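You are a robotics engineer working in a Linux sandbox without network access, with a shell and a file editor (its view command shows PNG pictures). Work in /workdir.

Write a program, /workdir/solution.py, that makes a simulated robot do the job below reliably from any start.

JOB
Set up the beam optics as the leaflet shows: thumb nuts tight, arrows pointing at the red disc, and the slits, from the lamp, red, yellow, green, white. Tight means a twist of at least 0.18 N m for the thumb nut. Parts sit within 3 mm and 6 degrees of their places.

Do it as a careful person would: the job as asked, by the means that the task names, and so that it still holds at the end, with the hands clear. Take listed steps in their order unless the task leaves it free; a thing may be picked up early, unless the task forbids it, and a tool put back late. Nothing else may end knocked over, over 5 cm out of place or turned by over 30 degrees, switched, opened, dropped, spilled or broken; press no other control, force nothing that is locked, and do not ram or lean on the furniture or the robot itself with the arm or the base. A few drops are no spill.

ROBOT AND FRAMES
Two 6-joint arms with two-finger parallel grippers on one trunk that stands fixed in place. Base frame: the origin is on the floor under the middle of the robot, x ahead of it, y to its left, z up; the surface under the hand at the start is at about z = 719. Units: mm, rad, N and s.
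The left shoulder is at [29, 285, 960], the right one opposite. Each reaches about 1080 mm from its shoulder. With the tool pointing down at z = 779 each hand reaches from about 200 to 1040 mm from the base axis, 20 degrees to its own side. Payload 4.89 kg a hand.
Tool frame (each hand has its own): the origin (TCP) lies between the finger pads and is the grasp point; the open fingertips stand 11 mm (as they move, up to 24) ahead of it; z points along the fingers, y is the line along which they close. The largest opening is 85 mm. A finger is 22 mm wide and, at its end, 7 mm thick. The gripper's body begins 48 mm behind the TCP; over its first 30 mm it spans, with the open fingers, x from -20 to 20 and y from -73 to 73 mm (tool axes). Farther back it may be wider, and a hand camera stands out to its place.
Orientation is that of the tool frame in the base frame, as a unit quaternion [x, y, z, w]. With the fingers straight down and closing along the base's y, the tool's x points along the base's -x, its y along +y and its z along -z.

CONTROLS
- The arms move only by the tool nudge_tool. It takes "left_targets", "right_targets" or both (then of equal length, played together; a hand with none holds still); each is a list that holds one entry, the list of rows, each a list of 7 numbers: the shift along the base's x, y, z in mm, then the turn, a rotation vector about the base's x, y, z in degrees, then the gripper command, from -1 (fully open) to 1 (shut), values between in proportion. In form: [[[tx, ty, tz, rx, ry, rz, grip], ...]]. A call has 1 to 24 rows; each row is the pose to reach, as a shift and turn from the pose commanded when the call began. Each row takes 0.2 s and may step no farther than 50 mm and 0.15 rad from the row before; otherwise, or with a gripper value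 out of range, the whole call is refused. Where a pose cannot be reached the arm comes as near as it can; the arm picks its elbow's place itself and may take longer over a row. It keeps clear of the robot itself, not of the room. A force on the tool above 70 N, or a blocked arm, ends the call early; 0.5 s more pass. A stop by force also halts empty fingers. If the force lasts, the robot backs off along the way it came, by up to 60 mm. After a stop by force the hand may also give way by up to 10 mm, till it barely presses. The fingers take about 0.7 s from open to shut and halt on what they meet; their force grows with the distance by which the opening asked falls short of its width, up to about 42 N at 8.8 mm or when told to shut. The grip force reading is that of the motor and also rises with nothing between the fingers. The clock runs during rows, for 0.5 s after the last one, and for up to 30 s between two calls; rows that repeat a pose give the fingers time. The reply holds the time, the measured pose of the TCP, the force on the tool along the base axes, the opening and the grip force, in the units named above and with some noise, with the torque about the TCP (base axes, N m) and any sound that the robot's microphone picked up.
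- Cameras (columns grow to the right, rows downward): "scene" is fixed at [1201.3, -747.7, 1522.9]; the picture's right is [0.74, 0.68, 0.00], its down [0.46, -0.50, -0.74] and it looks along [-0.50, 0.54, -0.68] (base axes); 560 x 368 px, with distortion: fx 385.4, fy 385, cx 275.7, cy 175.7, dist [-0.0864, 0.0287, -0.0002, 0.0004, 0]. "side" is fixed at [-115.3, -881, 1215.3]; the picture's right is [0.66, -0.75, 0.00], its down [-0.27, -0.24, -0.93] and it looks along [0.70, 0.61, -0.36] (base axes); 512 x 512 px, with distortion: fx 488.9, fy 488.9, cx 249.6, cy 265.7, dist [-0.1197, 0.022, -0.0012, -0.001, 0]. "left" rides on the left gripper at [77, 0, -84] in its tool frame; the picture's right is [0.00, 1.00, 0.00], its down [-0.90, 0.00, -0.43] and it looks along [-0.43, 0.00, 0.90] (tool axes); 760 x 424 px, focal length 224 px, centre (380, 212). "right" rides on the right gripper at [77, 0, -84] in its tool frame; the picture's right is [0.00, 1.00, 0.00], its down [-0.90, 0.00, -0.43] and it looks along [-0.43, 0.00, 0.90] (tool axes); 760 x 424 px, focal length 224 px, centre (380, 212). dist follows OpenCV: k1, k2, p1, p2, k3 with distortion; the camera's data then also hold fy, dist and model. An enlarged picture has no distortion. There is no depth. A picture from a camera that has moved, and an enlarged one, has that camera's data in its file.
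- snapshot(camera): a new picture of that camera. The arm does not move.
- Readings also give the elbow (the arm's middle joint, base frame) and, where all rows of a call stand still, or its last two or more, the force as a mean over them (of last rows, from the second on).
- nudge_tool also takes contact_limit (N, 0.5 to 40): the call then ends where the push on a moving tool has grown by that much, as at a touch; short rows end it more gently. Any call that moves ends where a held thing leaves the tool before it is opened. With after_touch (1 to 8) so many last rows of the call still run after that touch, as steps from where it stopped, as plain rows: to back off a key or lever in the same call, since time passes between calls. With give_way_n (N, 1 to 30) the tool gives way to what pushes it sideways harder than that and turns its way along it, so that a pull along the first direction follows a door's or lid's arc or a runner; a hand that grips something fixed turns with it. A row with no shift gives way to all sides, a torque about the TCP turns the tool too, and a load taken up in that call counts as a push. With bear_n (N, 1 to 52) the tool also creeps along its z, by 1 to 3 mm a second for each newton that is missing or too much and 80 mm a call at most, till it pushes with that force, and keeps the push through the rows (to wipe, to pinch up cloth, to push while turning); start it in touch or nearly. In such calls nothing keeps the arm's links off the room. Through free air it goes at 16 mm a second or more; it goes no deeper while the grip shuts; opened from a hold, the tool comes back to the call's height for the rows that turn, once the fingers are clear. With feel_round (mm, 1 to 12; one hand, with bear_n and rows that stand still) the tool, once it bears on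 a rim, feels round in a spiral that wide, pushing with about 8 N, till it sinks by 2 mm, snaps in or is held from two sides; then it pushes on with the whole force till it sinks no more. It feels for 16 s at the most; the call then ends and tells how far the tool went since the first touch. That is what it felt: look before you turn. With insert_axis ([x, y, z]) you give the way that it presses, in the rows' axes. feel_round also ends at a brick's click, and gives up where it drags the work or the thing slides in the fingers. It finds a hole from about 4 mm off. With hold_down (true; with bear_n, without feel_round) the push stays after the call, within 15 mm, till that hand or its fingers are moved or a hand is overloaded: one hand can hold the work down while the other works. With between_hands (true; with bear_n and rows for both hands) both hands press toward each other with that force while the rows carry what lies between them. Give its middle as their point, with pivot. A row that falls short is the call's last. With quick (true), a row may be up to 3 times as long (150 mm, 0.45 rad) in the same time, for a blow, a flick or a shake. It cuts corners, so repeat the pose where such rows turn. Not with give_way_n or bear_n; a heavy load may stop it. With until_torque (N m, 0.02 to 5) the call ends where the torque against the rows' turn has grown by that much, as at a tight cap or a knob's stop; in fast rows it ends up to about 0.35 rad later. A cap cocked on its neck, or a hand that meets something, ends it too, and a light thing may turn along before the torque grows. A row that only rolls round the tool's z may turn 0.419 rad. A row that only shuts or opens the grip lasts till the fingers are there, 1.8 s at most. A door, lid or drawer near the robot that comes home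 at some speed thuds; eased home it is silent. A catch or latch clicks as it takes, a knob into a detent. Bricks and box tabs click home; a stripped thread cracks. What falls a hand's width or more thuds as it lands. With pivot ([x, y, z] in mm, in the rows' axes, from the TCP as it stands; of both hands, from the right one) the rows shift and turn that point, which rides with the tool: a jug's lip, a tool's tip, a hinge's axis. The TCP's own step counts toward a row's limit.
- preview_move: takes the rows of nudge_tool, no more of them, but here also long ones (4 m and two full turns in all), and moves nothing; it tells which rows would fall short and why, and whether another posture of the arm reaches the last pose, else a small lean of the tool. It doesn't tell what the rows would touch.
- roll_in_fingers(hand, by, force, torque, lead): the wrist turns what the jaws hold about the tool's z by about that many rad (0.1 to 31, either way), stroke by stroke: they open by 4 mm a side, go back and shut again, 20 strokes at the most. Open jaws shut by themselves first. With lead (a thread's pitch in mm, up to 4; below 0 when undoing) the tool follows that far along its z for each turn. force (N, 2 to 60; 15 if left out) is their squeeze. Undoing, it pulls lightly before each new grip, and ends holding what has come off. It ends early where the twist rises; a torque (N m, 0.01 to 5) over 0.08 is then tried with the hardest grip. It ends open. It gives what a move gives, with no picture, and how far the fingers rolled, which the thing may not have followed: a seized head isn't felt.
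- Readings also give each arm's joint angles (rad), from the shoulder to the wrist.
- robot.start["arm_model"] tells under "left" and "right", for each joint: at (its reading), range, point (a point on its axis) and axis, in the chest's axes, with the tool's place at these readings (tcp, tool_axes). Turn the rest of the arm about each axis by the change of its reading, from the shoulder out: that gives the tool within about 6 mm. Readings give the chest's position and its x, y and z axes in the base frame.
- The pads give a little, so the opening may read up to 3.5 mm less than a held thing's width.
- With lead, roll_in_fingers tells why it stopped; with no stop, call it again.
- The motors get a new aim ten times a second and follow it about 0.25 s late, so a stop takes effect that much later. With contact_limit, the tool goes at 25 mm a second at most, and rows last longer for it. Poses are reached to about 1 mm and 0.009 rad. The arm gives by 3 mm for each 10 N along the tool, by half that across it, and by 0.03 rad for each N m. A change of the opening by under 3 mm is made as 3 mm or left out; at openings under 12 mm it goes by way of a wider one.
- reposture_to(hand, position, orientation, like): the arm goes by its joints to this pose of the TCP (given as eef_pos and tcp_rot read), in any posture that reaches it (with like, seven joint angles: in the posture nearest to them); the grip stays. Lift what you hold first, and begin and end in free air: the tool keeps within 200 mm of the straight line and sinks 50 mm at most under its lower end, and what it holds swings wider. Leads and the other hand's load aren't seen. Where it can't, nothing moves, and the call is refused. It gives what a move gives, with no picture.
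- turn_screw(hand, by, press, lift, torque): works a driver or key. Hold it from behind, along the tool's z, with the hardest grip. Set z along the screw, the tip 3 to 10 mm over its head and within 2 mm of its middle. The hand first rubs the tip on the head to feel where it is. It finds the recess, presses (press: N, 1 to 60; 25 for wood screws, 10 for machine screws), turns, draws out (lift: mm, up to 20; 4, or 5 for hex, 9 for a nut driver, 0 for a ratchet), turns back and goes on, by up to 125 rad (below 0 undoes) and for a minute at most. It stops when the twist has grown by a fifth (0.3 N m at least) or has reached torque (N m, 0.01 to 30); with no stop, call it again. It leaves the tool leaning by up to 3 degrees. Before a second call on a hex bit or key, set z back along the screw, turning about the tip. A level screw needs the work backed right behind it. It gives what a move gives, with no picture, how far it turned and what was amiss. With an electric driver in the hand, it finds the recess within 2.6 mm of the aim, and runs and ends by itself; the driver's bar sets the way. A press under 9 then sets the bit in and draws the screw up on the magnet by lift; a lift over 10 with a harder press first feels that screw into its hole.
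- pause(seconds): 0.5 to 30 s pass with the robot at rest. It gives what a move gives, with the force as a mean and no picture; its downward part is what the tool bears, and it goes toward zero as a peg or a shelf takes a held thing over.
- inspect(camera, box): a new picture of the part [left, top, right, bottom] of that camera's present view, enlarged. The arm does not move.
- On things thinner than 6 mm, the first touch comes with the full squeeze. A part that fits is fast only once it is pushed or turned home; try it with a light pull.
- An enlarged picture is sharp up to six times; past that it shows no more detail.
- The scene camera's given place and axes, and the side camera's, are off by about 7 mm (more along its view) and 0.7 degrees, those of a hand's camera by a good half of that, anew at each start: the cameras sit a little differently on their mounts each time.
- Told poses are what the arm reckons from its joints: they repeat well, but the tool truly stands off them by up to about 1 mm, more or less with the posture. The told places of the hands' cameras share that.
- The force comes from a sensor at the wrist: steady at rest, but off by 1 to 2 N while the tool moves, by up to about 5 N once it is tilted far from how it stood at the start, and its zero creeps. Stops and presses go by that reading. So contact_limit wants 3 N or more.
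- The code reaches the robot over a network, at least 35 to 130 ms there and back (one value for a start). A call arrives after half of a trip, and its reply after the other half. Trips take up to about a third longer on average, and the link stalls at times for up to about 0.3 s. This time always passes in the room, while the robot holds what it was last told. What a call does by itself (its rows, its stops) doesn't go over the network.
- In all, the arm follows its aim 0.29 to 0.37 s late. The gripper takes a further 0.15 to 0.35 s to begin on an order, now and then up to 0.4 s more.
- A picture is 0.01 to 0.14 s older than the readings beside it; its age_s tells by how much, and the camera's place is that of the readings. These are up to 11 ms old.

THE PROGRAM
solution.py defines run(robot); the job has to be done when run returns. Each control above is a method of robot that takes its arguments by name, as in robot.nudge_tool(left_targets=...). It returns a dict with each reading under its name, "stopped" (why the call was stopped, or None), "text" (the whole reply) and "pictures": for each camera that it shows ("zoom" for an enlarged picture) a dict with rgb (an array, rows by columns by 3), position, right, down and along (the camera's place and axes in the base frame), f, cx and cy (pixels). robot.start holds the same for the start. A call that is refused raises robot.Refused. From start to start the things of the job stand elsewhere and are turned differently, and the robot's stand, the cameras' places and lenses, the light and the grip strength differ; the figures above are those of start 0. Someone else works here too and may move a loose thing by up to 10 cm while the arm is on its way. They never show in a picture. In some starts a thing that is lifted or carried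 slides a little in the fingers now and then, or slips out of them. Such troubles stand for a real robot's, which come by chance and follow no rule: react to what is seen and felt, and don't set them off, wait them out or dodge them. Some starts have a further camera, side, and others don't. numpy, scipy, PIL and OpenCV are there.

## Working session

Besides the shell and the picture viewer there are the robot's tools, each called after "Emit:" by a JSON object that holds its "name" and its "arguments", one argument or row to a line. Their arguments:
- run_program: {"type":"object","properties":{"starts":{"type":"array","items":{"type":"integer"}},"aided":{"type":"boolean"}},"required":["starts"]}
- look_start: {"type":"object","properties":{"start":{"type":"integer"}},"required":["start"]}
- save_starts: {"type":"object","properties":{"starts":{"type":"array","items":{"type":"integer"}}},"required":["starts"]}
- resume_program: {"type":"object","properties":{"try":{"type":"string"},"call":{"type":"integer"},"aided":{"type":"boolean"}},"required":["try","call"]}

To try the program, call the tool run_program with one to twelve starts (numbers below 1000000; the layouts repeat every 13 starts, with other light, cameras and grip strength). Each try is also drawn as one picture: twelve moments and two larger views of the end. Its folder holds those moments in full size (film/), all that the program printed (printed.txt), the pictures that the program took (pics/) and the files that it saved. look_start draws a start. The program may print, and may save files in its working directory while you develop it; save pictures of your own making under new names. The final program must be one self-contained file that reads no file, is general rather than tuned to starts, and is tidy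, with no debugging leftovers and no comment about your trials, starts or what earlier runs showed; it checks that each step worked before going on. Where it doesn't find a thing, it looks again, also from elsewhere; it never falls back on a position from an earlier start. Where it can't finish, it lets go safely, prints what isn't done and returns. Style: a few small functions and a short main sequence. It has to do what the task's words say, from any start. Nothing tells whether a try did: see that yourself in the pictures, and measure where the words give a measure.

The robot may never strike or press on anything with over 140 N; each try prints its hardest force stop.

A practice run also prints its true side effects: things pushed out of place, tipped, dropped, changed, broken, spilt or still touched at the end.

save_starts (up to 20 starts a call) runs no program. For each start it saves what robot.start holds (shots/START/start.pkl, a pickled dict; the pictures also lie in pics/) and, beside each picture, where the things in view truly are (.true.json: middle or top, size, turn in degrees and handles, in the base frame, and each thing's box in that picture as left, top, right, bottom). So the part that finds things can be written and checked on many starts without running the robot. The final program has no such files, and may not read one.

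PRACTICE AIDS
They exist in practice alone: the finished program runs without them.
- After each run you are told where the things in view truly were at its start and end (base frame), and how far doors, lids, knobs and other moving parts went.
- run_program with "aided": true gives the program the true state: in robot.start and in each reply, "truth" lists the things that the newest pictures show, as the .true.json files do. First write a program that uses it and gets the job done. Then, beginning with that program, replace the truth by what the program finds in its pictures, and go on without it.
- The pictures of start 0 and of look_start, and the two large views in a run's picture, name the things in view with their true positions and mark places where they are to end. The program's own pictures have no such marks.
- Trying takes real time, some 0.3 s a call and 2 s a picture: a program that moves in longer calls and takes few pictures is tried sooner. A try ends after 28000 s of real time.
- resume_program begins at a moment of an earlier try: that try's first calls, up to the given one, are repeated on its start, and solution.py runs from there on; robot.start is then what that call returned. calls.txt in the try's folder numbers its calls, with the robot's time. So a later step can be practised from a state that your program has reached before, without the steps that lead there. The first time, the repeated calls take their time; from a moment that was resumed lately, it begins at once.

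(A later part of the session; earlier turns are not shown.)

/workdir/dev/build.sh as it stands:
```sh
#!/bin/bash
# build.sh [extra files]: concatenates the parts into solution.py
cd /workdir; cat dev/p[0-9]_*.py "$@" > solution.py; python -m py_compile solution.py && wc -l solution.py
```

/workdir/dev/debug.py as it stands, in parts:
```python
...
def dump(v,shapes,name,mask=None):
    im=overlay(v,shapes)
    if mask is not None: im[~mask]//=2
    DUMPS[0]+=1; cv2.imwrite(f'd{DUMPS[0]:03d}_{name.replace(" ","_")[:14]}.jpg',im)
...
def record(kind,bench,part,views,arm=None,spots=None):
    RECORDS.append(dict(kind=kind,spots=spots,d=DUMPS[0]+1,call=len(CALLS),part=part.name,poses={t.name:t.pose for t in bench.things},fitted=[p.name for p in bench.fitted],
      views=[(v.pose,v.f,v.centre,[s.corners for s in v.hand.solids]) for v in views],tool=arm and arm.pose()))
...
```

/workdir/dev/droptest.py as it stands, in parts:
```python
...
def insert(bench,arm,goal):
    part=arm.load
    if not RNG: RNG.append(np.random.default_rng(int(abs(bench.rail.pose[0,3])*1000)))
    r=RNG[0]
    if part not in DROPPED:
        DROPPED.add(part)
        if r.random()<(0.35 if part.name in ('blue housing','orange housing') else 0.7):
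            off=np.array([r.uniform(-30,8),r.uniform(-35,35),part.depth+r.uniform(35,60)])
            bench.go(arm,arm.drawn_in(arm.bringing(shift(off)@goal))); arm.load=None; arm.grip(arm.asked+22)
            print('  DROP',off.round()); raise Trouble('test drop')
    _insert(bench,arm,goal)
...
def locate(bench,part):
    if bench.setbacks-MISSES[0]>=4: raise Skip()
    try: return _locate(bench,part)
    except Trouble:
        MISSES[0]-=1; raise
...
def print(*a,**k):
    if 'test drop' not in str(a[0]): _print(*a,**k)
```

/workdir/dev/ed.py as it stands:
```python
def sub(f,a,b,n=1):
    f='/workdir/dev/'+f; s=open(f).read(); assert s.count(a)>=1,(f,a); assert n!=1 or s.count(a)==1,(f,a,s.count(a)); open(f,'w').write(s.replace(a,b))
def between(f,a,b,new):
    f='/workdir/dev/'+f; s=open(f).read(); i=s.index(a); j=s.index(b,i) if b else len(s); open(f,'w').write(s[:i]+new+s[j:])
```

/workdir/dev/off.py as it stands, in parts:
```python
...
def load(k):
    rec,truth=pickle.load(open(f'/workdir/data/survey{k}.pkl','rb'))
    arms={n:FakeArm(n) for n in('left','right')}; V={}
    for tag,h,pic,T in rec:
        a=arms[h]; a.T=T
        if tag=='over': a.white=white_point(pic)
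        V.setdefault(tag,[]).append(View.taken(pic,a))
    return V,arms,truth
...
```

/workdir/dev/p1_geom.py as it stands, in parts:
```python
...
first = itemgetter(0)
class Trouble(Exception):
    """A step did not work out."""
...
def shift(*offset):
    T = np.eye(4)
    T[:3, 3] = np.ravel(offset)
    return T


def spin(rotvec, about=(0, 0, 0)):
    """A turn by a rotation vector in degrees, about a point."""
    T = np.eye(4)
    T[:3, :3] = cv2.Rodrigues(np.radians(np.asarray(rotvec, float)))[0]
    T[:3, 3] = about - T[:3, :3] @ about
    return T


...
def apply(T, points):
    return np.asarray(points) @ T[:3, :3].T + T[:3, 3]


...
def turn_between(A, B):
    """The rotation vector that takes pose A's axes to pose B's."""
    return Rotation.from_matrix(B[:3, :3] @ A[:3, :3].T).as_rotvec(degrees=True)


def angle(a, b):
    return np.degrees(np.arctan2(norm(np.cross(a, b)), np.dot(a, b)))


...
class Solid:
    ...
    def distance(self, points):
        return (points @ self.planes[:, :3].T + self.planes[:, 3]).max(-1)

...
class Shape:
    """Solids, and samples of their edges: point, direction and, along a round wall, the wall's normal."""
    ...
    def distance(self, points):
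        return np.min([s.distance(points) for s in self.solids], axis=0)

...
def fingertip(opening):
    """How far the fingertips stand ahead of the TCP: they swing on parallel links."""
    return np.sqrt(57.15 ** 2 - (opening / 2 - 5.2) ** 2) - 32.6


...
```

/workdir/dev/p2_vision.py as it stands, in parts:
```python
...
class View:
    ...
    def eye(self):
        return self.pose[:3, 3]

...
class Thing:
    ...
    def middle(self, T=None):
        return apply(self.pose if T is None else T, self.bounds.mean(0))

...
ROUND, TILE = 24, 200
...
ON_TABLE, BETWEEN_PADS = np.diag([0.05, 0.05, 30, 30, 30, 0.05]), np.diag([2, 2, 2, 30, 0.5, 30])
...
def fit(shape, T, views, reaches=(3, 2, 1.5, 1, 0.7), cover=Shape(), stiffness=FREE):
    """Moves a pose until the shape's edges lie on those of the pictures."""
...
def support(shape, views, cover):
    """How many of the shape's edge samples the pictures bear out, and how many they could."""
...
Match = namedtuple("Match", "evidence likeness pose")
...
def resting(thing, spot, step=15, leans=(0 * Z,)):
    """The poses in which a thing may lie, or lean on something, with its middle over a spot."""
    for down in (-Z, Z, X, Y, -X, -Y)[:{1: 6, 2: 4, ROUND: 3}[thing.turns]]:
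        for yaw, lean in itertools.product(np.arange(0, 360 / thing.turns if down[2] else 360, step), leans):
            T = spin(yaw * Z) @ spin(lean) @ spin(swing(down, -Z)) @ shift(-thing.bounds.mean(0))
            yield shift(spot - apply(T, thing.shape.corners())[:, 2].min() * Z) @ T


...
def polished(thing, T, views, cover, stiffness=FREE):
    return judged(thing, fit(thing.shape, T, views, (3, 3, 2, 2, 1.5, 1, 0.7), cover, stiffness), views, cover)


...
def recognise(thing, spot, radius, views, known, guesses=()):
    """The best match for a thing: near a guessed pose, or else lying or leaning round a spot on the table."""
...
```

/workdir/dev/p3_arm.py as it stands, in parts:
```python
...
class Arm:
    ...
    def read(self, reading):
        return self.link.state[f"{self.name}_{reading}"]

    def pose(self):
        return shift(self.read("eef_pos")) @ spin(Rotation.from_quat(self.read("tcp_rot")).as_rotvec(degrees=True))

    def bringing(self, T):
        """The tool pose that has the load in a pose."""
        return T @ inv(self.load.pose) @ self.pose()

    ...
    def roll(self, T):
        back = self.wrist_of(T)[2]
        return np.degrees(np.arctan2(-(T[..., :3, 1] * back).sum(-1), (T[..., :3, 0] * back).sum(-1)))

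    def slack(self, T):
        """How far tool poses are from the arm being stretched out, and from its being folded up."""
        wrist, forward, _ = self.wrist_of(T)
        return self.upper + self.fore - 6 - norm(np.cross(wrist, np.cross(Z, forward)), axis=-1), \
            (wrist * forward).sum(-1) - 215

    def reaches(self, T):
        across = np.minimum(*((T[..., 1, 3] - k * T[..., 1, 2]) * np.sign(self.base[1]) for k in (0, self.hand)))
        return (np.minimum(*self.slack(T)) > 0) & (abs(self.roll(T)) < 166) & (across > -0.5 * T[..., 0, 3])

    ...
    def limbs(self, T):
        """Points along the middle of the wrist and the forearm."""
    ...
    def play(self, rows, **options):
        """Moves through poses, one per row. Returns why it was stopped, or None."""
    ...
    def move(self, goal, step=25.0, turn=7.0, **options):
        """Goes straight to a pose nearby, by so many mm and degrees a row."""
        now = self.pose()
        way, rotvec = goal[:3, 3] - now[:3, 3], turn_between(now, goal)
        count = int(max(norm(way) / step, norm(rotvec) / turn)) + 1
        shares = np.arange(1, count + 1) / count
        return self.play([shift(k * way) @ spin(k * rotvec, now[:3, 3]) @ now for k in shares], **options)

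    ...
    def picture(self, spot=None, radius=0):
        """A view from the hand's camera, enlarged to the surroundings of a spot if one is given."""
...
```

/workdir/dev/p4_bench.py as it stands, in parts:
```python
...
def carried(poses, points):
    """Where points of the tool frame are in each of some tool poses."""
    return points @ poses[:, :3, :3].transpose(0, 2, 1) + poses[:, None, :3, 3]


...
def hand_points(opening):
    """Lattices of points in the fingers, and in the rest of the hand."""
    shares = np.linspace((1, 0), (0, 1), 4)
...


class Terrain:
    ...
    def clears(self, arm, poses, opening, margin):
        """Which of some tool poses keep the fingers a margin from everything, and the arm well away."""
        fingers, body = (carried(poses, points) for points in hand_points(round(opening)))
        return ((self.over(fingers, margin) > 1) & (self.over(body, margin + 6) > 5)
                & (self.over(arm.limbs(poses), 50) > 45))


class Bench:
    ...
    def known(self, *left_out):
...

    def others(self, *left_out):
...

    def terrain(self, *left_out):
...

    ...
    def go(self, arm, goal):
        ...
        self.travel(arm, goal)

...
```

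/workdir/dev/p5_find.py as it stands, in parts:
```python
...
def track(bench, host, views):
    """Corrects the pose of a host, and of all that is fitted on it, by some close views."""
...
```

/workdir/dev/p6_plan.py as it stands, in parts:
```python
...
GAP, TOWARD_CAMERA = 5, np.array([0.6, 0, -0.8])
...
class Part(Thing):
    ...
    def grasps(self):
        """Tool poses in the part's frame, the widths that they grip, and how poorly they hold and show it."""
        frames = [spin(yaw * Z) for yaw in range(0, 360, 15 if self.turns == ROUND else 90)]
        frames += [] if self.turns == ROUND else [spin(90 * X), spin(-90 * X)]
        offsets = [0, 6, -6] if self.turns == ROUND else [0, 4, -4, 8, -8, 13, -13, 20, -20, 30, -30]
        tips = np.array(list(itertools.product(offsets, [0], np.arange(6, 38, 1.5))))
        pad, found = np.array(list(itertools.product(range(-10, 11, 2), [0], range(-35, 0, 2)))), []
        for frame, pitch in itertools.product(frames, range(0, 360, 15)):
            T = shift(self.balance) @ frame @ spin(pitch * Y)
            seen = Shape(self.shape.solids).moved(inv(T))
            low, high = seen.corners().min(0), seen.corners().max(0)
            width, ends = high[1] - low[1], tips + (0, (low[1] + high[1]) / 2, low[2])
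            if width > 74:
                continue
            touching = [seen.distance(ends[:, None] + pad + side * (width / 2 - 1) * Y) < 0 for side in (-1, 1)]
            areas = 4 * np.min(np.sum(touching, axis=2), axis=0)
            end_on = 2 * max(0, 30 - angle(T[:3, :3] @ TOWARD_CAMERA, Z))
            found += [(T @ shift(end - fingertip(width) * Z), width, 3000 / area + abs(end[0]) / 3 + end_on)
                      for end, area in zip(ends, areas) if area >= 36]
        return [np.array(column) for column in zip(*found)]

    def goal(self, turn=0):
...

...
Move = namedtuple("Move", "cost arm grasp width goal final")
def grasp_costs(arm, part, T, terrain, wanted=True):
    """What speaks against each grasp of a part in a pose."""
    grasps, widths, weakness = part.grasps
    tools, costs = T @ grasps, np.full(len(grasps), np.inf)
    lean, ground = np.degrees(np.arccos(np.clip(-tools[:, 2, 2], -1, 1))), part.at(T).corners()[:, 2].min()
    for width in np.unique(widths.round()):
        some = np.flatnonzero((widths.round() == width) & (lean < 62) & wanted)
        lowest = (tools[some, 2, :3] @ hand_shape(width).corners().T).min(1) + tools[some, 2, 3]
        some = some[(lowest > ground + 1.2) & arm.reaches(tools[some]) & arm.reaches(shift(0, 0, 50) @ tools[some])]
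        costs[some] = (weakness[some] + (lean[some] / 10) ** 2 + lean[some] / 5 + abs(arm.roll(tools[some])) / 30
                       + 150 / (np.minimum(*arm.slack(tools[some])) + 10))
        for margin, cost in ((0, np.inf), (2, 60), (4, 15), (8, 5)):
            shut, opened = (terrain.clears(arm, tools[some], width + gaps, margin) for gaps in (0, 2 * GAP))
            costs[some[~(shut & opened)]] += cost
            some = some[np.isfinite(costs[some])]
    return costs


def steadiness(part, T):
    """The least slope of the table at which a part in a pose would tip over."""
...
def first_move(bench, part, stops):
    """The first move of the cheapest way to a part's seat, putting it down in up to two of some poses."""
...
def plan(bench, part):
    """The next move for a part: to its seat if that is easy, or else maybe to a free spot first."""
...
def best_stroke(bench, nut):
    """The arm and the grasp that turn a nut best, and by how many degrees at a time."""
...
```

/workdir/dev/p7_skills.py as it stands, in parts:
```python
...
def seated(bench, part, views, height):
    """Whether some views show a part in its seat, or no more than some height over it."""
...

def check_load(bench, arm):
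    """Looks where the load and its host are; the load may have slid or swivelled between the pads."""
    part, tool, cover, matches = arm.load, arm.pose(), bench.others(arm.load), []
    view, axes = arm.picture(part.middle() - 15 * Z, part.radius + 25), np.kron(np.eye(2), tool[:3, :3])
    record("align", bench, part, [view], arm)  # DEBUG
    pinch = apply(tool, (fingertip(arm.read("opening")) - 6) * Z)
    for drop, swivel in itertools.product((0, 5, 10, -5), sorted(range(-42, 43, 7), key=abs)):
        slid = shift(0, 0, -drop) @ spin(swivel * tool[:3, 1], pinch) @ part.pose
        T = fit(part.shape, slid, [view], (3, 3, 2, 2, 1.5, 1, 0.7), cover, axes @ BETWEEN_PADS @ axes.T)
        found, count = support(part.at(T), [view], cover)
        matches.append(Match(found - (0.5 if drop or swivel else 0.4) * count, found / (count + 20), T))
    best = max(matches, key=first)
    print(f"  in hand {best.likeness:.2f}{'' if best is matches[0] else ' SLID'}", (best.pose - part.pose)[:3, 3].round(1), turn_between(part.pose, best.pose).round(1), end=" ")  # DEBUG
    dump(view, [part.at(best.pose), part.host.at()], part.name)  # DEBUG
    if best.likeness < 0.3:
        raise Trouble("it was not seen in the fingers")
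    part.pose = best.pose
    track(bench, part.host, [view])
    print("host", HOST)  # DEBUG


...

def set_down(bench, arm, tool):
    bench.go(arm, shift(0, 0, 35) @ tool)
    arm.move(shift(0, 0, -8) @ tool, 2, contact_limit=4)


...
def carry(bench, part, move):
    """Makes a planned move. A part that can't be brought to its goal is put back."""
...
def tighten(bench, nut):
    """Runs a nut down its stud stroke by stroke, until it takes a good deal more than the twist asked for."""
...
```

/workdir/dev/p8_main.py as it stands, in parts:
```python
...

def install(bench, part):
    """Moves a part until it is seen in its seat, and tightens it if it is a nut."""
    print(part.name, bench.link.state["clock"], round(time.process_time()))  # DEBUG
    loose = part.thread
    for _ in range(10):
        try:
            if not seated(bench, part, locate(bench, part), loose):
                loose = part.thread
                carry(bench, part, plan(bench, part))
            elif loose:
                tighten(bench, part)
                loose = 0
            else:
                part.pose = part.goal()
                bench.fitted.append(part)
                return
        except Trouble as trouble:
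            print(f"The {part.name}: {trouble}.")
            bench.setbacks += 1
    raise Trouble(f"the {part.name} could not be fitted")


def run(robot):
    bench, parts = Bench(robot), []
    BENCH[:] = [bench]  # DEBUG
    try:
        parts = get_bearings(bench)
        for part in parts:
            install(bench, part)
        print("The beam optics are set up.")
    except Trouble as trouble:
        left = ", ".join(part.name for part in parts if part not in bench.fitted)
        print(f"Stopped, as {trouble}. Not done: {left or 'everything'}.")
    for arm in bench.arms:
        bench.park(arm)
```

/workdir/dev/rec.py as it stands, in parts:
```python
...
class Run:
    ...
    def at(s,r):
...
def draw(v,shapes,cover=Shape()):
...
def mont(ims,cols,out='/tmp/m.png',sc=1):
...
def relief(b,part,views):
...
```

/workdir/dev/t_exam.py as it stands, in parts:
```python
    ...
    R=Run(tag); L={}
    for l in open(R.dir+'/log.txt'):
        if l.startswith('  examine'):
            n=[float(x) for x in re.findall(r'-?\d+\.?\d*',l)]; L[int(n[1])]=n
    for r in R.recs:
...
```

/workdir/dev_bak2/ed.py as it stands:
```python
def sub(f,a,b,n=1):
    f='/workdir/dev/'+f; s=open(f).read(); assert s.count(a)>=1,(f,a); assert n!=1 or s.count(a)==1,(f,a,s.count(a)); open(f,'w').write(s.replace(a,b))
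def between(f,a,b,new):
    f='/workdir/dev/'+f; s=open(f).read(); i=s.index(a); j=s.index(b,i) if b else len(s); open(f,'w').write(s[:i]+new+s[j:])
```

```bash
cat /tmp/bash_jobs.1000/dd1e95a0bad4/stdout | sed 's/  */ /g; s/\. / /g'| paste - - | head -60; cat /tmp/bash_jobs.1000/dd1e95a0bad4/stderr
```

```text
55 22 thumb_nu 0.0 0.77 DIFF 2 [ 911 -161 734.] 90	55 71 yellow_s 0.55 0.45 DIFF 25 [937 21 745.] 137
55 80 white_sl 0.43 0.42 DIFF 24 [ 717 -628 752.] 177	55 81 white_sl 0.53 0.51 DIFF 25 [ 686 -628 745.] 157
57 59 red_slit 0.0 0.9 DIFF 2 [822 178 725.] 90	57 83 white_sl 0.4 0.87 DIFF 8 [843 -35 726.] 90
57 98 green_sl 0.67 0.67 same 22 [825 -57 747.] 179	58 12 thumb_nu 0.54 0.54 same 16 [ 870 -152 732.] 178
58 64 white_sl 0.5 0.44 DIFF 21 [956 141 763.] 141	65 36 collimat 0.62 0.41 same 1 [831 88 754.] 95
65 45 collimat 0.88 0.15 DIFF 24 [ 701 -314 744.] 165	61 40 red_slit 0.0 0.73 DIFF 8 [760 282 724.] 81
61 73 white_sl 0.69 0.42 DIFF 22 [929 97 774.] 140	61 75 white_sl 0.6 0.48 DIFF 23 [932 67 734.] 83
62 25 thumb_nu 0.75 0.27 DIFF 12 [905 -60 786.] 106	62 27 thumb_nu 0.72 0.0 DIFF 17 [890 -56 745.] 90
62 28 thumb_nu 0.55 0.44 DIFF 16 [899 -89 763.] 97	63 18 thumb_nu 0.36 0.44 DIFF 13 [910 -67 739.] 104
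385	
```

```bash
cd /workdir; cat > /tmp/t.py <<'E'
exec(open('/workdir/dev/rec.py').read())
R=Run('019_start65'); b,p,views=R.at(45); print(p.name,p.middle(),angle(p.pose[:3,2],Z))
for t in b.known(p):
    if norm(t.middle()-p.middle())<90: print(t.name,t.middle().round(),t.at().distance(p.middle()))
m=polished(p,p.pose,views,b.others(p)); print(m.likeness,p.middle(m.pose),p.at(m.pose).edges[:,2].min()-b.level,b.others(p).distance(p.middle(m.pose)))
mont([draw(v,[p.at(m.pose),b.others(p)])[:,168:592] for v in views],3,sc=.8)
E
python /tmp/t.py
```

```text
collimator of the orange housing [ 762.24 -306.47  763.34] 0.25628719157090857
orange housing [ 786. -247.  762.] -1.849040485058481
thumb nut of the blue housing [ 775. -305.  772.] 3.082280908882467
white slit card [ 699. -334.  725.] 39.61313886492553
sample table [ 702. -262.  731.] 49.71261886827392
0.12873563218390804 [ 761.16 -307.2   764.11] 22.57491623675412 -1.009579284943186
```

View /tmp/m.png

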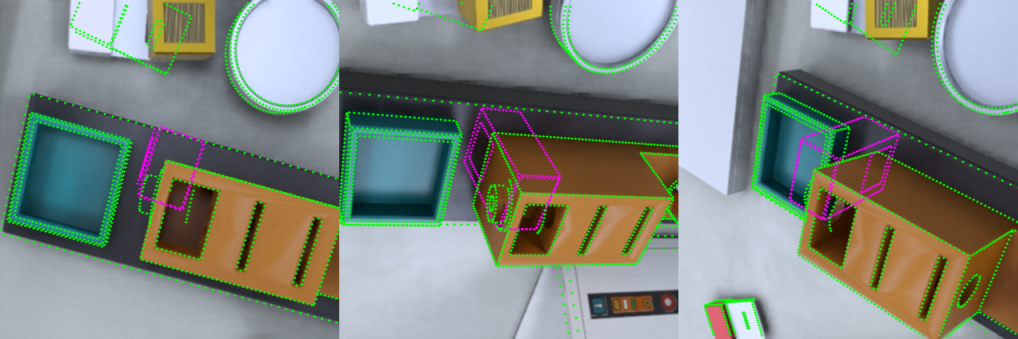

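```bash
cd /workdir; cat > /tmp/e.py <<'E'
exec(open('/workdir/dev/ed.py').read())
sub('p6_plan.py','''        frames = [spin(yaw * Z) for yaw in range(0, 360, 15 if self.turns == ROUND else 90)]
        frames += [] if self.turns == ROUND else [spin(90 * X), spin(-90 * X)]
''','''        frames = [spin(yaw * Z) for yaw in range(0, 360, 15 if self.turns == ROUND else 90)]
        frames += [spin(90 * X), spin(-90 * X)]
''')
sub('p6_plan.py','''for gaps in (0, 2 * GAP))''','''for gaps in (-5, 2 * GAP))''')
sub('p4_bench.py','''        return ((self.over(fingers, margin) > 1) & (self.over(body, margin + 6) > 5)
                & (self.over(arm.limbs(poses), 50) > 45))''','''        limbs = arm.limbs(poses)
        return ((self.over(fingers, margin) > 1) & (self.over(body, margin + 6) > 5)
                & (self.over(limbs, 60) > 50) & (self.over(limbs, 20) > 105))''')
between('p7_skills.py','def check_load(','def set_down(','''def load_view(arm):
    return arm.picture(arm.load.middle() - 15 * Z, arm.load.radius + 25)


def held_match(arm, T, view, cover):
    """A pose of the load fitted to a view, with how many of its edge samples are borne out, and how many could be."""
    axes = np.kron(np.eye(2), arm.pose()[:3, :3])
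    T = fit(arm.load.shape, T, [view], (3, 3, 2, 2, 1.5, 1, 0.7), cover, axes @ BETWEEN_PADS @ axes.T)
    return T, *support(arm.load.at(T), [view], cover)


def in_hand(arm, view, cover):
    """The pose of the load, which may have slid or swivelled between the pads."""
    part, tool, matches = arm.load, arm.pose(), []
    pinch = apply(tool, (fingertip(arm.read("opening")) - 6) * Z)
    for drop, swivel in itertools.product((0, 5, 10, -5), sorted(range(-42, 43, 7), key=abs)):
        T, found, count = held_match(arm, shift(0, 0, -drop) @ spin(swivel * tool[:3, 1], pinch) @ part.pose, view, cover)
        matches.append(Match(found - (0.5 if drop or swivel else 0.4) * count, found / (count + 20), T))
    best = max(matches, key=first)
    print(f"  in hand {best.likeness:.2f}{'' if best is matches[0] else ' SLID'}", (best.pose - part.pose)[:3, 3].round(1), turn_between(part.pose, best.pose).round(1), end=" ")  # DEBUG
    dump(view, [part.at(best.pose), part.host.at()], part.name)  # DEBUG
    if best.likeness < 0.3:
        raise Trouble("it was not seen in the fingers")
    return best.pose


def align(bench, arm, seat):
    """Holds the load just over a seat on its host, going by pictures that show them both."""
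    part = arm.load
    for _ in range(3):
        start, view = arm.pose(), load_view(arm)
        record("align", bench, part, [view], arm)  # DEBUG
        part.pose = in_hand(arm, view, Shape(bench.others(part).solids))
        track(bench, part.host, [view])
        print("host", HOST)  # DEBUG
        inside, over = (arm.bringing(shift(0, 0, z) @ part.host.pose @ seat) for z in (part.entry + 1, part.depth + 5))
        if not bench.terrain(part).clears(arm, inside[None], arm.read("opening"), 0):
            raise Trouble("it has turned too far in the fingers")
        arm.move(over, 6)
        if norm((arm.pose() - start)[:3, 3]) < 1.5:
            break


def unmoved(bench, arm):
    """Whether the load still sits in the fingers as it did, and has not given way to what it met."""
    record("inseat", bench, arm.load, [], arm)  # DEBUG
    T, found, count = held_match(arm, arm.load.pose, load_view(arm), Shape(bench.others(arm.load).solids))
    if found < 0.8 * count or angle(T[:3, 2], Z) > 5: print(f"  inseat {found}/{count} {angle(T[:3, 2], Z):.0f}")  # DEBUG
    return found > 0.7 * count - 2 and angle(T[:3, 2], Z) < 12


def insert(bench, arm, goal):
    """Lowers the load into its seat, and feels round for the way in if it lands on the rim."""
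    def height():
        return (part.pose - part.goal())[2, 3]
    part, seat = arm.load, inv(arm.load.host.pose) @ goal
    bench.go(arm, arm.bringing(shift(0, 0, part.depth + 20) @ goal))
    for _ in range(3):
        align(bench, arm, seat)
        arm.move(arm.bringing(shift(0, 0, -6) @ part.host.pose @ seat), 1.8, contact_limit=6)
        print("  down", (part.pose - part.goal())[:3, 3].round(1))  # DEBUG
        if height() > part.entry - 1:
            arm.play([arm.pose()] * 3, bear_n=9, feel_round=4, insert_axis=[0, 0, -1])
            print("  FEEL", (part.pose - part.goal())[:3, 3].round(1))  # DEBUG
        if height() < part.entry and unmoved(bench, arm):
            return
        arm.move(shift(0, 0, part.depth + 20 - height()) @ arm.pose(), 5)
    raise Trouble("it did not go in")


''')
between('p8_main.py','def install(','def run(','''def install(bench, part):
    """Moves a part until it is seen in its seat, and tightens it if it is a nut."""
    print(part.name, bench.link.state["clock"], round(time.process_time()))  # DEBUG
    loose, bench.fitted = part.thread, [other for other in bench.fitted if other is not part]
    for _ in range(10):
        try:
            if not seated(bench, part, locate(bench, part), loose):
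                loose = part.thread
                carry(bench, part, plan(bench, part))
            elif loose:
                tighten(bench, part)
                loose = 0
            else:
                part.pose = part.goal()
                bench.fitted.append(part)
                return
        except Trouble as trouble:
            print(f"The {part.name}: {trouble}.")
            bench.setbacks += 1
    raise Trouble(f"the {part.name} could not be fitted")


''')
sub('p8_main.py','''        for part in parts:
            install(bench, part)
''','''        closely_packed = [part for part in parts if part.host in parts[:2]]
        for part in parts + closely_packed:  # these are checked once more, as fitting one may stir the next
            install(bench, part)
''')
E
python /tmp/e.py; cat > dev/t_plan2.py <<'E'
"""plans for every successful examine record"""
exec(open('/workdir/dev/rec.py').read())
import re
def free_spot(b): return np.array([540,0,b.level])
for tag in sys.argv[1:]:
    R=Run(tag); L={}; ls=[l for l in open(R.dir+'/log.txt') if not l.startswith(('  direct','  seated'))]
    for l,nx in zip(ls,ls[1:]):
        if l.startswith('  examine') and (nx.startswith('  take') or 'no way' in nx):
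            n=[float(x) for x in re.findall(r'-?\d+\.?\d*',l)]; L[int(n[1])]=float(nx.split('cost')[1].split()[0]) if 'cost' in nx else np.inf
    for r in R.recs:
        if r['kind']!='examine' or not r['views'] or r['d'] not in L: continue
        b,p,views=R.at(r); m=p.middle(); spot=np.append(m[:2],b.level); t=time.time()
        M=recognise(p,spot,40,views,b.known(p),[p.pose])
        if M.likeness<.62: continue
        p.pose=M.pose; relief(b,p,views)
        try: mv=plan(b,p); s=f'{mv.cost:.0f} {mv.arm.name} {mv.final} w{mv.width:.0f} {angle((p.pose@mv.grasp)[:3,2],-Z):.0f}/{angle((mv.goal@mv.grasp)[:3,2],-Z):.0f}'
        except Trouble: s='9999'
        print(tag[2:3]+tag[-2:],r['d'],p.name[:8].replace(' ','_'),min(L[r['d']],9999),s,round(time.time()-t),flush=True)
E
(python dev/t_plan2.py 019_start55 019_start57 019_start58 019_start59 018_start53 018_start54 018_start56 > /tmp/x1.txt 2>&1 &  python dev/t_plan2.py 019_start65 019_start61 019_start62 019_start63 018_start60 018_start64 > /tmp/x2.txt 2>&1; wait); cat /tmp/x1.txt /tmp/x2.txt | awk '$5>$4+25 || $4==9999 || $5>400' | cut -c1-90 | paste - -; cat /tmp/x[12].txt | wc -l
```

```text
Still running in the background as job /tmp/bash_jobs.1000/967b455e8464 (pid 5020).
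```

```bash
for i in $(seq 56); do [ -f /tmp/bash_jobs.1000/967b455e8464/rc ] && break; sleep 10; done; cat /tmp/x1.txt /tmp/x2.txt | awk '$5>$4+25 || $4==9999 || $5>400' | cut -c1-90 | paste - -; cat /tmp/x[12].txt | wc -l; cat /tmp/x[12].txt | awk '{print $NF}' | sort -n | tail -3
```

```text
957 26 thumb_nu 9999 401 left False w22 24/30 21	957 28 thumb_nu 9999 401 left False w22 24/30 21
957 30 thumb_nu 9999 9999 21	957 66 yellow_s 445.0 717 right False w30 29/60 19
957 68 yellow_s 306.0 627 left False w30 60/30 18	957 71 yellow_s 359.0 9999 18
957 81 white_sl 204.0 244 right False w30 0/0 20	957 95 green_sl 209.0 273 right False w30 15/15 19
958 21 thumb_nu 579.0 579 left False w24 15/15 17	959 19 thumb_nu 9999 9999 25
959 21 thumb_nu 9999 9999 25	959 23 thumb_nu 9999 9999 26
959 27 thumb_nu 542.0 531 left False w24 15/15 28	959 40 collimat 132.0 288 left False w47 52/45 60
853 35 yellow_s 132.0 159 left True w29 30/60 2	853 39 white_sl 133.0 166 left True w29 37/60 3
965 15 thumb_nu 9999 364 right False w21 7/0 34	965 17 thumb_nu 9999 9999 35
965 19 thumb_nu 9999 364 right False w21 6/0 34	965 63 yellow_s 220.0 248 right True w28 30/60 18
961 60 yellow_s 420.0 420 left False w11 9/60 25	962 70 white_sl 167.0 209 right True w31 61/30 21
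963 46 red_slit 212.0 244 left False w31 1/0 18	963 66 green_sl 213.0 239 right False w31 1/0 21
860 42 white_sl 126.0 213 right True w32 45/45 20	864 44 white_sl 168.0 224 right False w32 1/0 21
864 50 green_sl 258.0 303 right False w32 0/0 20	
288
60
61
61
```

```bash
cd /workdir; cat > /tmp/t.py <<'E'
exec(open('/workdir/dev/rec.py').read())
R=Run('019_start57'); b,p,views=R.at(71); print('leaflet in rail frame',apply(inv(b.rail.pose),b.things[1].pose[:3,3]),turn_between(b.rail.pose,b.things[1].pose),b.rail.pose[:3,3])
ter=b.terrain(p); G,W,K=p.grasps
for a in b.arms:
  for turn in (0,180):
    T=shift(0,0,2)@p.goal(turn); c=grasp_costs(a,p,T,ter); tools=T@G
    key=np.column_stack([W.round(),(inv(b.rail.pose)@tools)[:,:3,2].round(1),np.sign(tools[:,2,0].round(2))])
    for k in np.unique(key,axis=0):
        i=np.flatnonzero((key==k).all(1))
        if k[0]!=30 or k[3]>-.45 or turn: continue
        j=i[np.argmin(np.minimum(c[i],5000+K[i]))]; t=tools[j][None]; f,body=(carried(t,x) for x in hand_points(40)); L=a.limbs(t)
        print(a.name,k[1:],f'cost {c[j]:.0f} weak {K[j]:.0f} reach',a.reaches(t),np.ravel(a.slack(t)).round(),a.roll(t).round(),'fing',ter.over(f,2).round(),'body',ter.over(body,6).round(),'limb',ter.over(L,60).round(),ter.over(L,20).round())
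E
python /tmp/t.py | sed 's/  */ /g'
```

```text
leaflet in rail frame [ 28.44 64.94 -17.81] [ 0. -0. -0.71] [906.81 80.46 741.25]
left [-0.9 0. -0.5 -1. ] cost inf weak 14 reach [False] [-61. 657.] [-132.] fing [1.] body [11.] limb [172.] [209.]
left [-0.9 0. -0.5 1. ] cost inf weak 28 reach [False] [-61. 657.] [48.] fing [1.] body [41.] limb [172.] [209.]
left [-0.7 0. -0.7 -1. ] cost inf weak 12 reach [False] [-28. 622.] [-120.] fing [-5.] body [40.] limb [198.] [225.]
left [-0.7 0. -0.7 1. ] cost inf weak 56 reach [False] [-28. 622.] [60.] fing [-5.] body [43.] limb [198.] [225.]
left [-0.5 0. -0.9 -1. ] cost inf weak 11 reach [ True] [ 2. 591.] [-111.] fing [-8.] body [36.] limb [218.] [281.]
left [-0.5 0. -0.9 1. ] cost inf weak 57 reach [ True] [ 2. 591.] [69.] fing [-8.] body [36.] limb [218.] [281.]
left [-0.3 0. -1. -1. ] cost 28 weak 14 reach [ True] [ 24. 565.] [-106.] fing [8.] body [50.] limb [247.] [316.]
left [-0.3 0. -1. 1. ] cost 43 weak 31 reach [ True] [ 24. 565.] [74.] fing [8.] body [50.] limb [247.] [316.]
left [-0. 0. -1. 0.] cost 18 weak 13 reach [ True] [ 51. 539.] [79.] fing [4.] body [38.] limb [242.] [285.]
left [ 0.3 -0. -1. -1. ] cost 23 weak 14 reach [ True] [ 71. 520.] [83.] fing [5.] body [18.] limb [235.] [277.]
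left [ 0.3 -0. -1. 1. ] cost 40 weak 30 reach [ True] [ 71. 520.] [-97.] fing [5.] body [18.] limb [235.] [277.]
left [ 0.5 -0. -0.9 -1. ] cost 35 weak 16 reach [ True] [ 88. 506.] [87.] fing [2.] body [10.] limb [213.] [241.]
left [ 0.5 -0. -0.9 1. ] cost 82 weak 62 reach [ True] [ 88. 506.] [-93.] fing [2.] body [10.] limb [213.] [241.]
left [ 0.7 -0. -0.7 -1. ] cost 55 weak 21 reach [ True] [ 99. 497.] [91.] fing [6.] body [7.] limb [201.] [211.]
left [ 0.7 -0. -0.7 1. ] cost 99 weak 65 reach [ True] [ 99. 496.] [-88.] fing [7.] body [8.] limb [202.] [212.]
left [ 0.9 -0. -0.5 -1. ] cost 92 weak 39 reach [ True] [104. 492.] [98.] fing [15.] body [6.] limb [167.] [175.]
left [ 0.9 -0. -0.5 1. ] cost 105 weak 53 reach [ True] [104. 492.] [-81.] fing [18.] body [18.] limb [171.] [179.]
right [-0.9 0. -0.5 -1. ] cost inf weak 14 reach [False] [-30. 624.] [-67.] fing [1.] body [11.] limb [99.] [172.]
right [-0.9 0. -0.5 1. ] cost inf weak 28 reach [False] [-30. 624.] [113.] fing [1.] body [41.] limb [99.] [172.]
right [-0.7 0. -0.7 -1. ] cost inf weak 12 reach [False] [-41. 637.] [-70.] fing [-5.] body [40.] limb [143.] [224.]
right [-0.7 0. -0.7 1. ] cost inf weak 56 reach [False] [-41. 637.] [110.] fing [-5.] body [43.] limb [143.] [224.]
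right [-0.5 0. -0.9 -1. ] cost inf weak 11 reach [False] [-62. 658.] [-70.] fing [-8.] body [36.] limb [187.] [255.]
right [-0.5 0. -0.9 1. ] cost inf weak 57 reach [False] [-62. 658.] [110.] fing [-8.] body [36.] limb [187.] [255.]
right [-0.3 0. -1. -1. ] cost inf weak 11 reach [False] [-91. 684.] [-68.] fing [-9.] body [33.] limb [217.] [285.]
right [-0.3 0. -1. 1. ] cost inf weak 27 reach [False] [-91. 684.] [112.] fing [-9.] body [33.] limb [217.] [285.]
right [-0. 0. -1. 0.] cost inf weak 12 reach [False] [-124. 716.] [114.] fing [-7.] body [27.] limb [232.] [295.]
right [ 0.3 -0. -1. -1. ] cost inf weak 11 reach [False] [-160. 752.] [118.] fing [-9.] body [4.] limb [229.] [296.]
right [ 0.3 -0. -1. 1. ] cost inf weak 27 reach [False] [-160. 752.] [-62.] fing [-9.] body [4.] limb [229.] [296.]
right [ 0.5 -0. -0.9 -1. ] cost inf weak 11 reach [False] [-199. 791.] [124.] fing [-8.] body [-0.] limb [218.] [270.]
right [ 0.5 -0. -0.9 1. ] cost inf weak 57 reach [False] [-199. 791.] [-56.] fing [-8.] body [-0.] limb [218.] [270.]
right [ 0.7 -0. -0.7 -1. ] cost inf weak 12 reach [False] [-239. 833.] [132.] fing [-5.] body [3.] limb [211.] [211.]
right [ 0.7 -0. -0.7 1. ] cost inf weak 56 reach [False] [-239. 833.] [-48.] fing [-5.] body [3.] limb [211.] [211.]
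right [ 0.9 -0. -0.5 -1. ] cost inf weak 14 reach [False] [-282. 877.] [144.] fing [1.] body [1.] limb [186.] [190.]
right [ 0.9 -0. -0.5 1. ] cost inf weak 28 reach [False] [-282. 877.] [-36.] fing [1.] body [1.] limb [186.] [190.]
```

```bash
cd /workdir; cat > /tmp/e.py <<'E'
exec(open('/workdir/dev/ed.py').read())
between('p6_plan.py','def first_move(','def best_stroke(','''def first_move(bench, part, stops):
    """The first move of the cheapest way to a part's seat, putting it down in up to two of some poses.
    Where there is no room for the fingers lower down, it may be let go half way in."""
    terrain, (grasps, widths, _) = bench.terrain(part), part.grasps
    ends = list(itertools.product({2, max(2, part.entry - 8)}, range(0, 360, max(30, 360 // part.turns))))
    seats = [shift(0, 0, height) @ part.goal(turn) for height, turn in ends]
    taking, *placing = ([grasp_costs(arm, part, T, terrain) for arm in bench.arms] for T in [part.pose] + seats + stops)
    stopping = np.array([np.inf] * len(seats) + [50 + 10 / steadiness(part, T) for T in stops])[:, None, None]
    onward = np.array([5 * (height - 2) for height, _ in ends] + [np.inf] * len(stops))[:, None, None]
    for _ in range(2):
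        onward = np.minimum(onward, stopping + (placing + (placing + onward).min(0)).min((1, 2), keepdims=True))
    costs = placing + onward + taking
    goal, arm, grasp = np.unravel_index(costs.argmin(), costs.shape)
    return Move(costs.min(), bench.arms[arm], grasps[grasp], widths[grasp], (seats + stops)[goal], goal < len(seats))


def plan(bench, part):
    """The next move for a part: to its seat if that is easy, or else maybe to a free spot first."""
    if part.turns == ROUND:
        part.pose = min((part.pose @ spin(turn * Z) for turn in range(0, 360, 5)), key=lambda T: T[2, 0])
    move = first_move(bench, part, [])
    if move.cost > 200:
        print(f"  direct {move.cost:.0f}")  # DEBUG
        stops = [T for T in resting(part, free_spot(bench), 30) if steadiness(part, T) > 0.15]
        move = first_move(bench, part, stops)
        if np.isinf(move.cost):
            bench.relief[:] = 0  # a rim may have been a shadow; the fingers will feel it if it wasn't
            move = first_move(bench, part, stops)
    if np.isinf(move.cost):
        raise Trouble("no way to grip it was found")
    return move


''')
E
python /tmp/e.py; cat > /tmp/t.py <<'E'
exec(open('/workdir/dev/rec.py').read())
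def free_spot(b): return np.array([540,0,b.level])
import cProfile,pstats
pr=cProfile.Profile(); pr.enable()
for tag,ds in (('019_start57',(30,66,71,95)),('019_start59',(21,40)),('018_start64',(50,))):
    R=Run(tag)
    for d in ds:
        b,p,views=R.at(d); m=p.middle(); spot=np.append(m[:2],b.level); t=time.time()
        p.pose=recognise(p,spot,40,views,b.known(p),[p.pose]).pose; relief(b,p,views)
        try: mv=plan(b,p); s=f'{mv.cost:.0f} {mv.arm.name} {mv.final} w{mv.width:.0f} {angle((p.pose@mv.grasp)[:3,2],-Z):.0f}/{angle((mv.goal@mv.grasp)[:3,2],-Z):.0f} {(mv.goal-p.goal())[2,3]:.0f}'
        except Trouble: s='9999'
        print(tag,d,p.name,s,round(time.time()-t))
pr.disable(); pstats.Stats(pr).sort_stats('tottime').print_stats(5)
E
python /tmp/t.py | grep -v "^$" | cut -c1-150
```

```text
019_start57 30 thumb nut of the orange housing 356 left False w22 29/30 -18 47
019_start57 66 yellow slit card 353 right False w30 1/0 -35 20
019_start57 71 yellow slit card 203 left True w30 32/60 13 18
019_start57 95 green slit card 228 right True w30 30/60 13 19
019_start59 21 thumb nut of the blue housing 302 left False w20 1/0 -17 42
019_start59 40 collimator of the blue housing 288 left False w47 52/45 -29 53
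018_start64 50 green slit card 303 right False w32 0/0 -39 20
         14004228 function calls (14004009 primitive calls) in 219.380 seconds
   Ordered by: internal time
   List reduced from 494 to 5 due to restriction <5>
   ncalls  tottime  percall  cumtime  percall filename:lineno(function)
    61649   56.455    0.001   93.231    0.002 /workdir/dev/p4_bench.py:8(cells)
    30464   51.132    0.002   51.175    0.002 /workdir/dev/p4_bench.py:13(carried)
    60928   29.069    0.000  126.704    0.002 /workdir/dev/p4_bench.py:40(over)
   293706   16.256    0.000   16.256    0.000 {method 'reduce' of 'numpy.ufunc' objects}
```

```bash
cd /workdir; cat > /tmp/e.py <<'E'
exec(open('/workdir/dev/ed.py').read())
between('p6_plan.py','        for margin, cost in ((0, np.inf)','    return costs','''        for margin, cost in ((8, 5), (4, 15), (2, 60), (0, np.inf)):
            shut, opened = (terrain.clears(arm, tools[some], width + gaps, margin) for gaps in (-5, 2 * GAP))
            some = some[~(shut & opened)]
            costs[some] += cost
''')
sub('droptest.py',"(0.35 if part.name in ('blue housing','orange housing') else 0.7)","(0.3 if part.name in ('blue housing','orange housing') or 'card' in part.name or 'colli' in part.name else 0.8)")
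E
python /tmp/e.py; sed -i "s/for tag,ds in .*/for tag,ds in (('019_start57',(30,66)),('019_start59',(40,))):/; /pstats.Stats/d" /tmp/t.py; python /tmp/t.py; dev/build.sh dev/debug.py dev/droptest.py; grep -n "r.random" solution.py
```

```text
019_start57 30 thumb nut of the orange housing 356 left False w22 29/30 -18 32
019_start57 66 yellow slit card 353 right False w30 1/0 -35 11
019_start59 40 collimator of the blue housing 288 left False w47 52/45 -29 22
1605 solution.py
1584:        if r.random()<(0.3 if part.name in ('blue housing','orange housing') or 'card' in part.name or 'colli' in part.name else 0.8):
```

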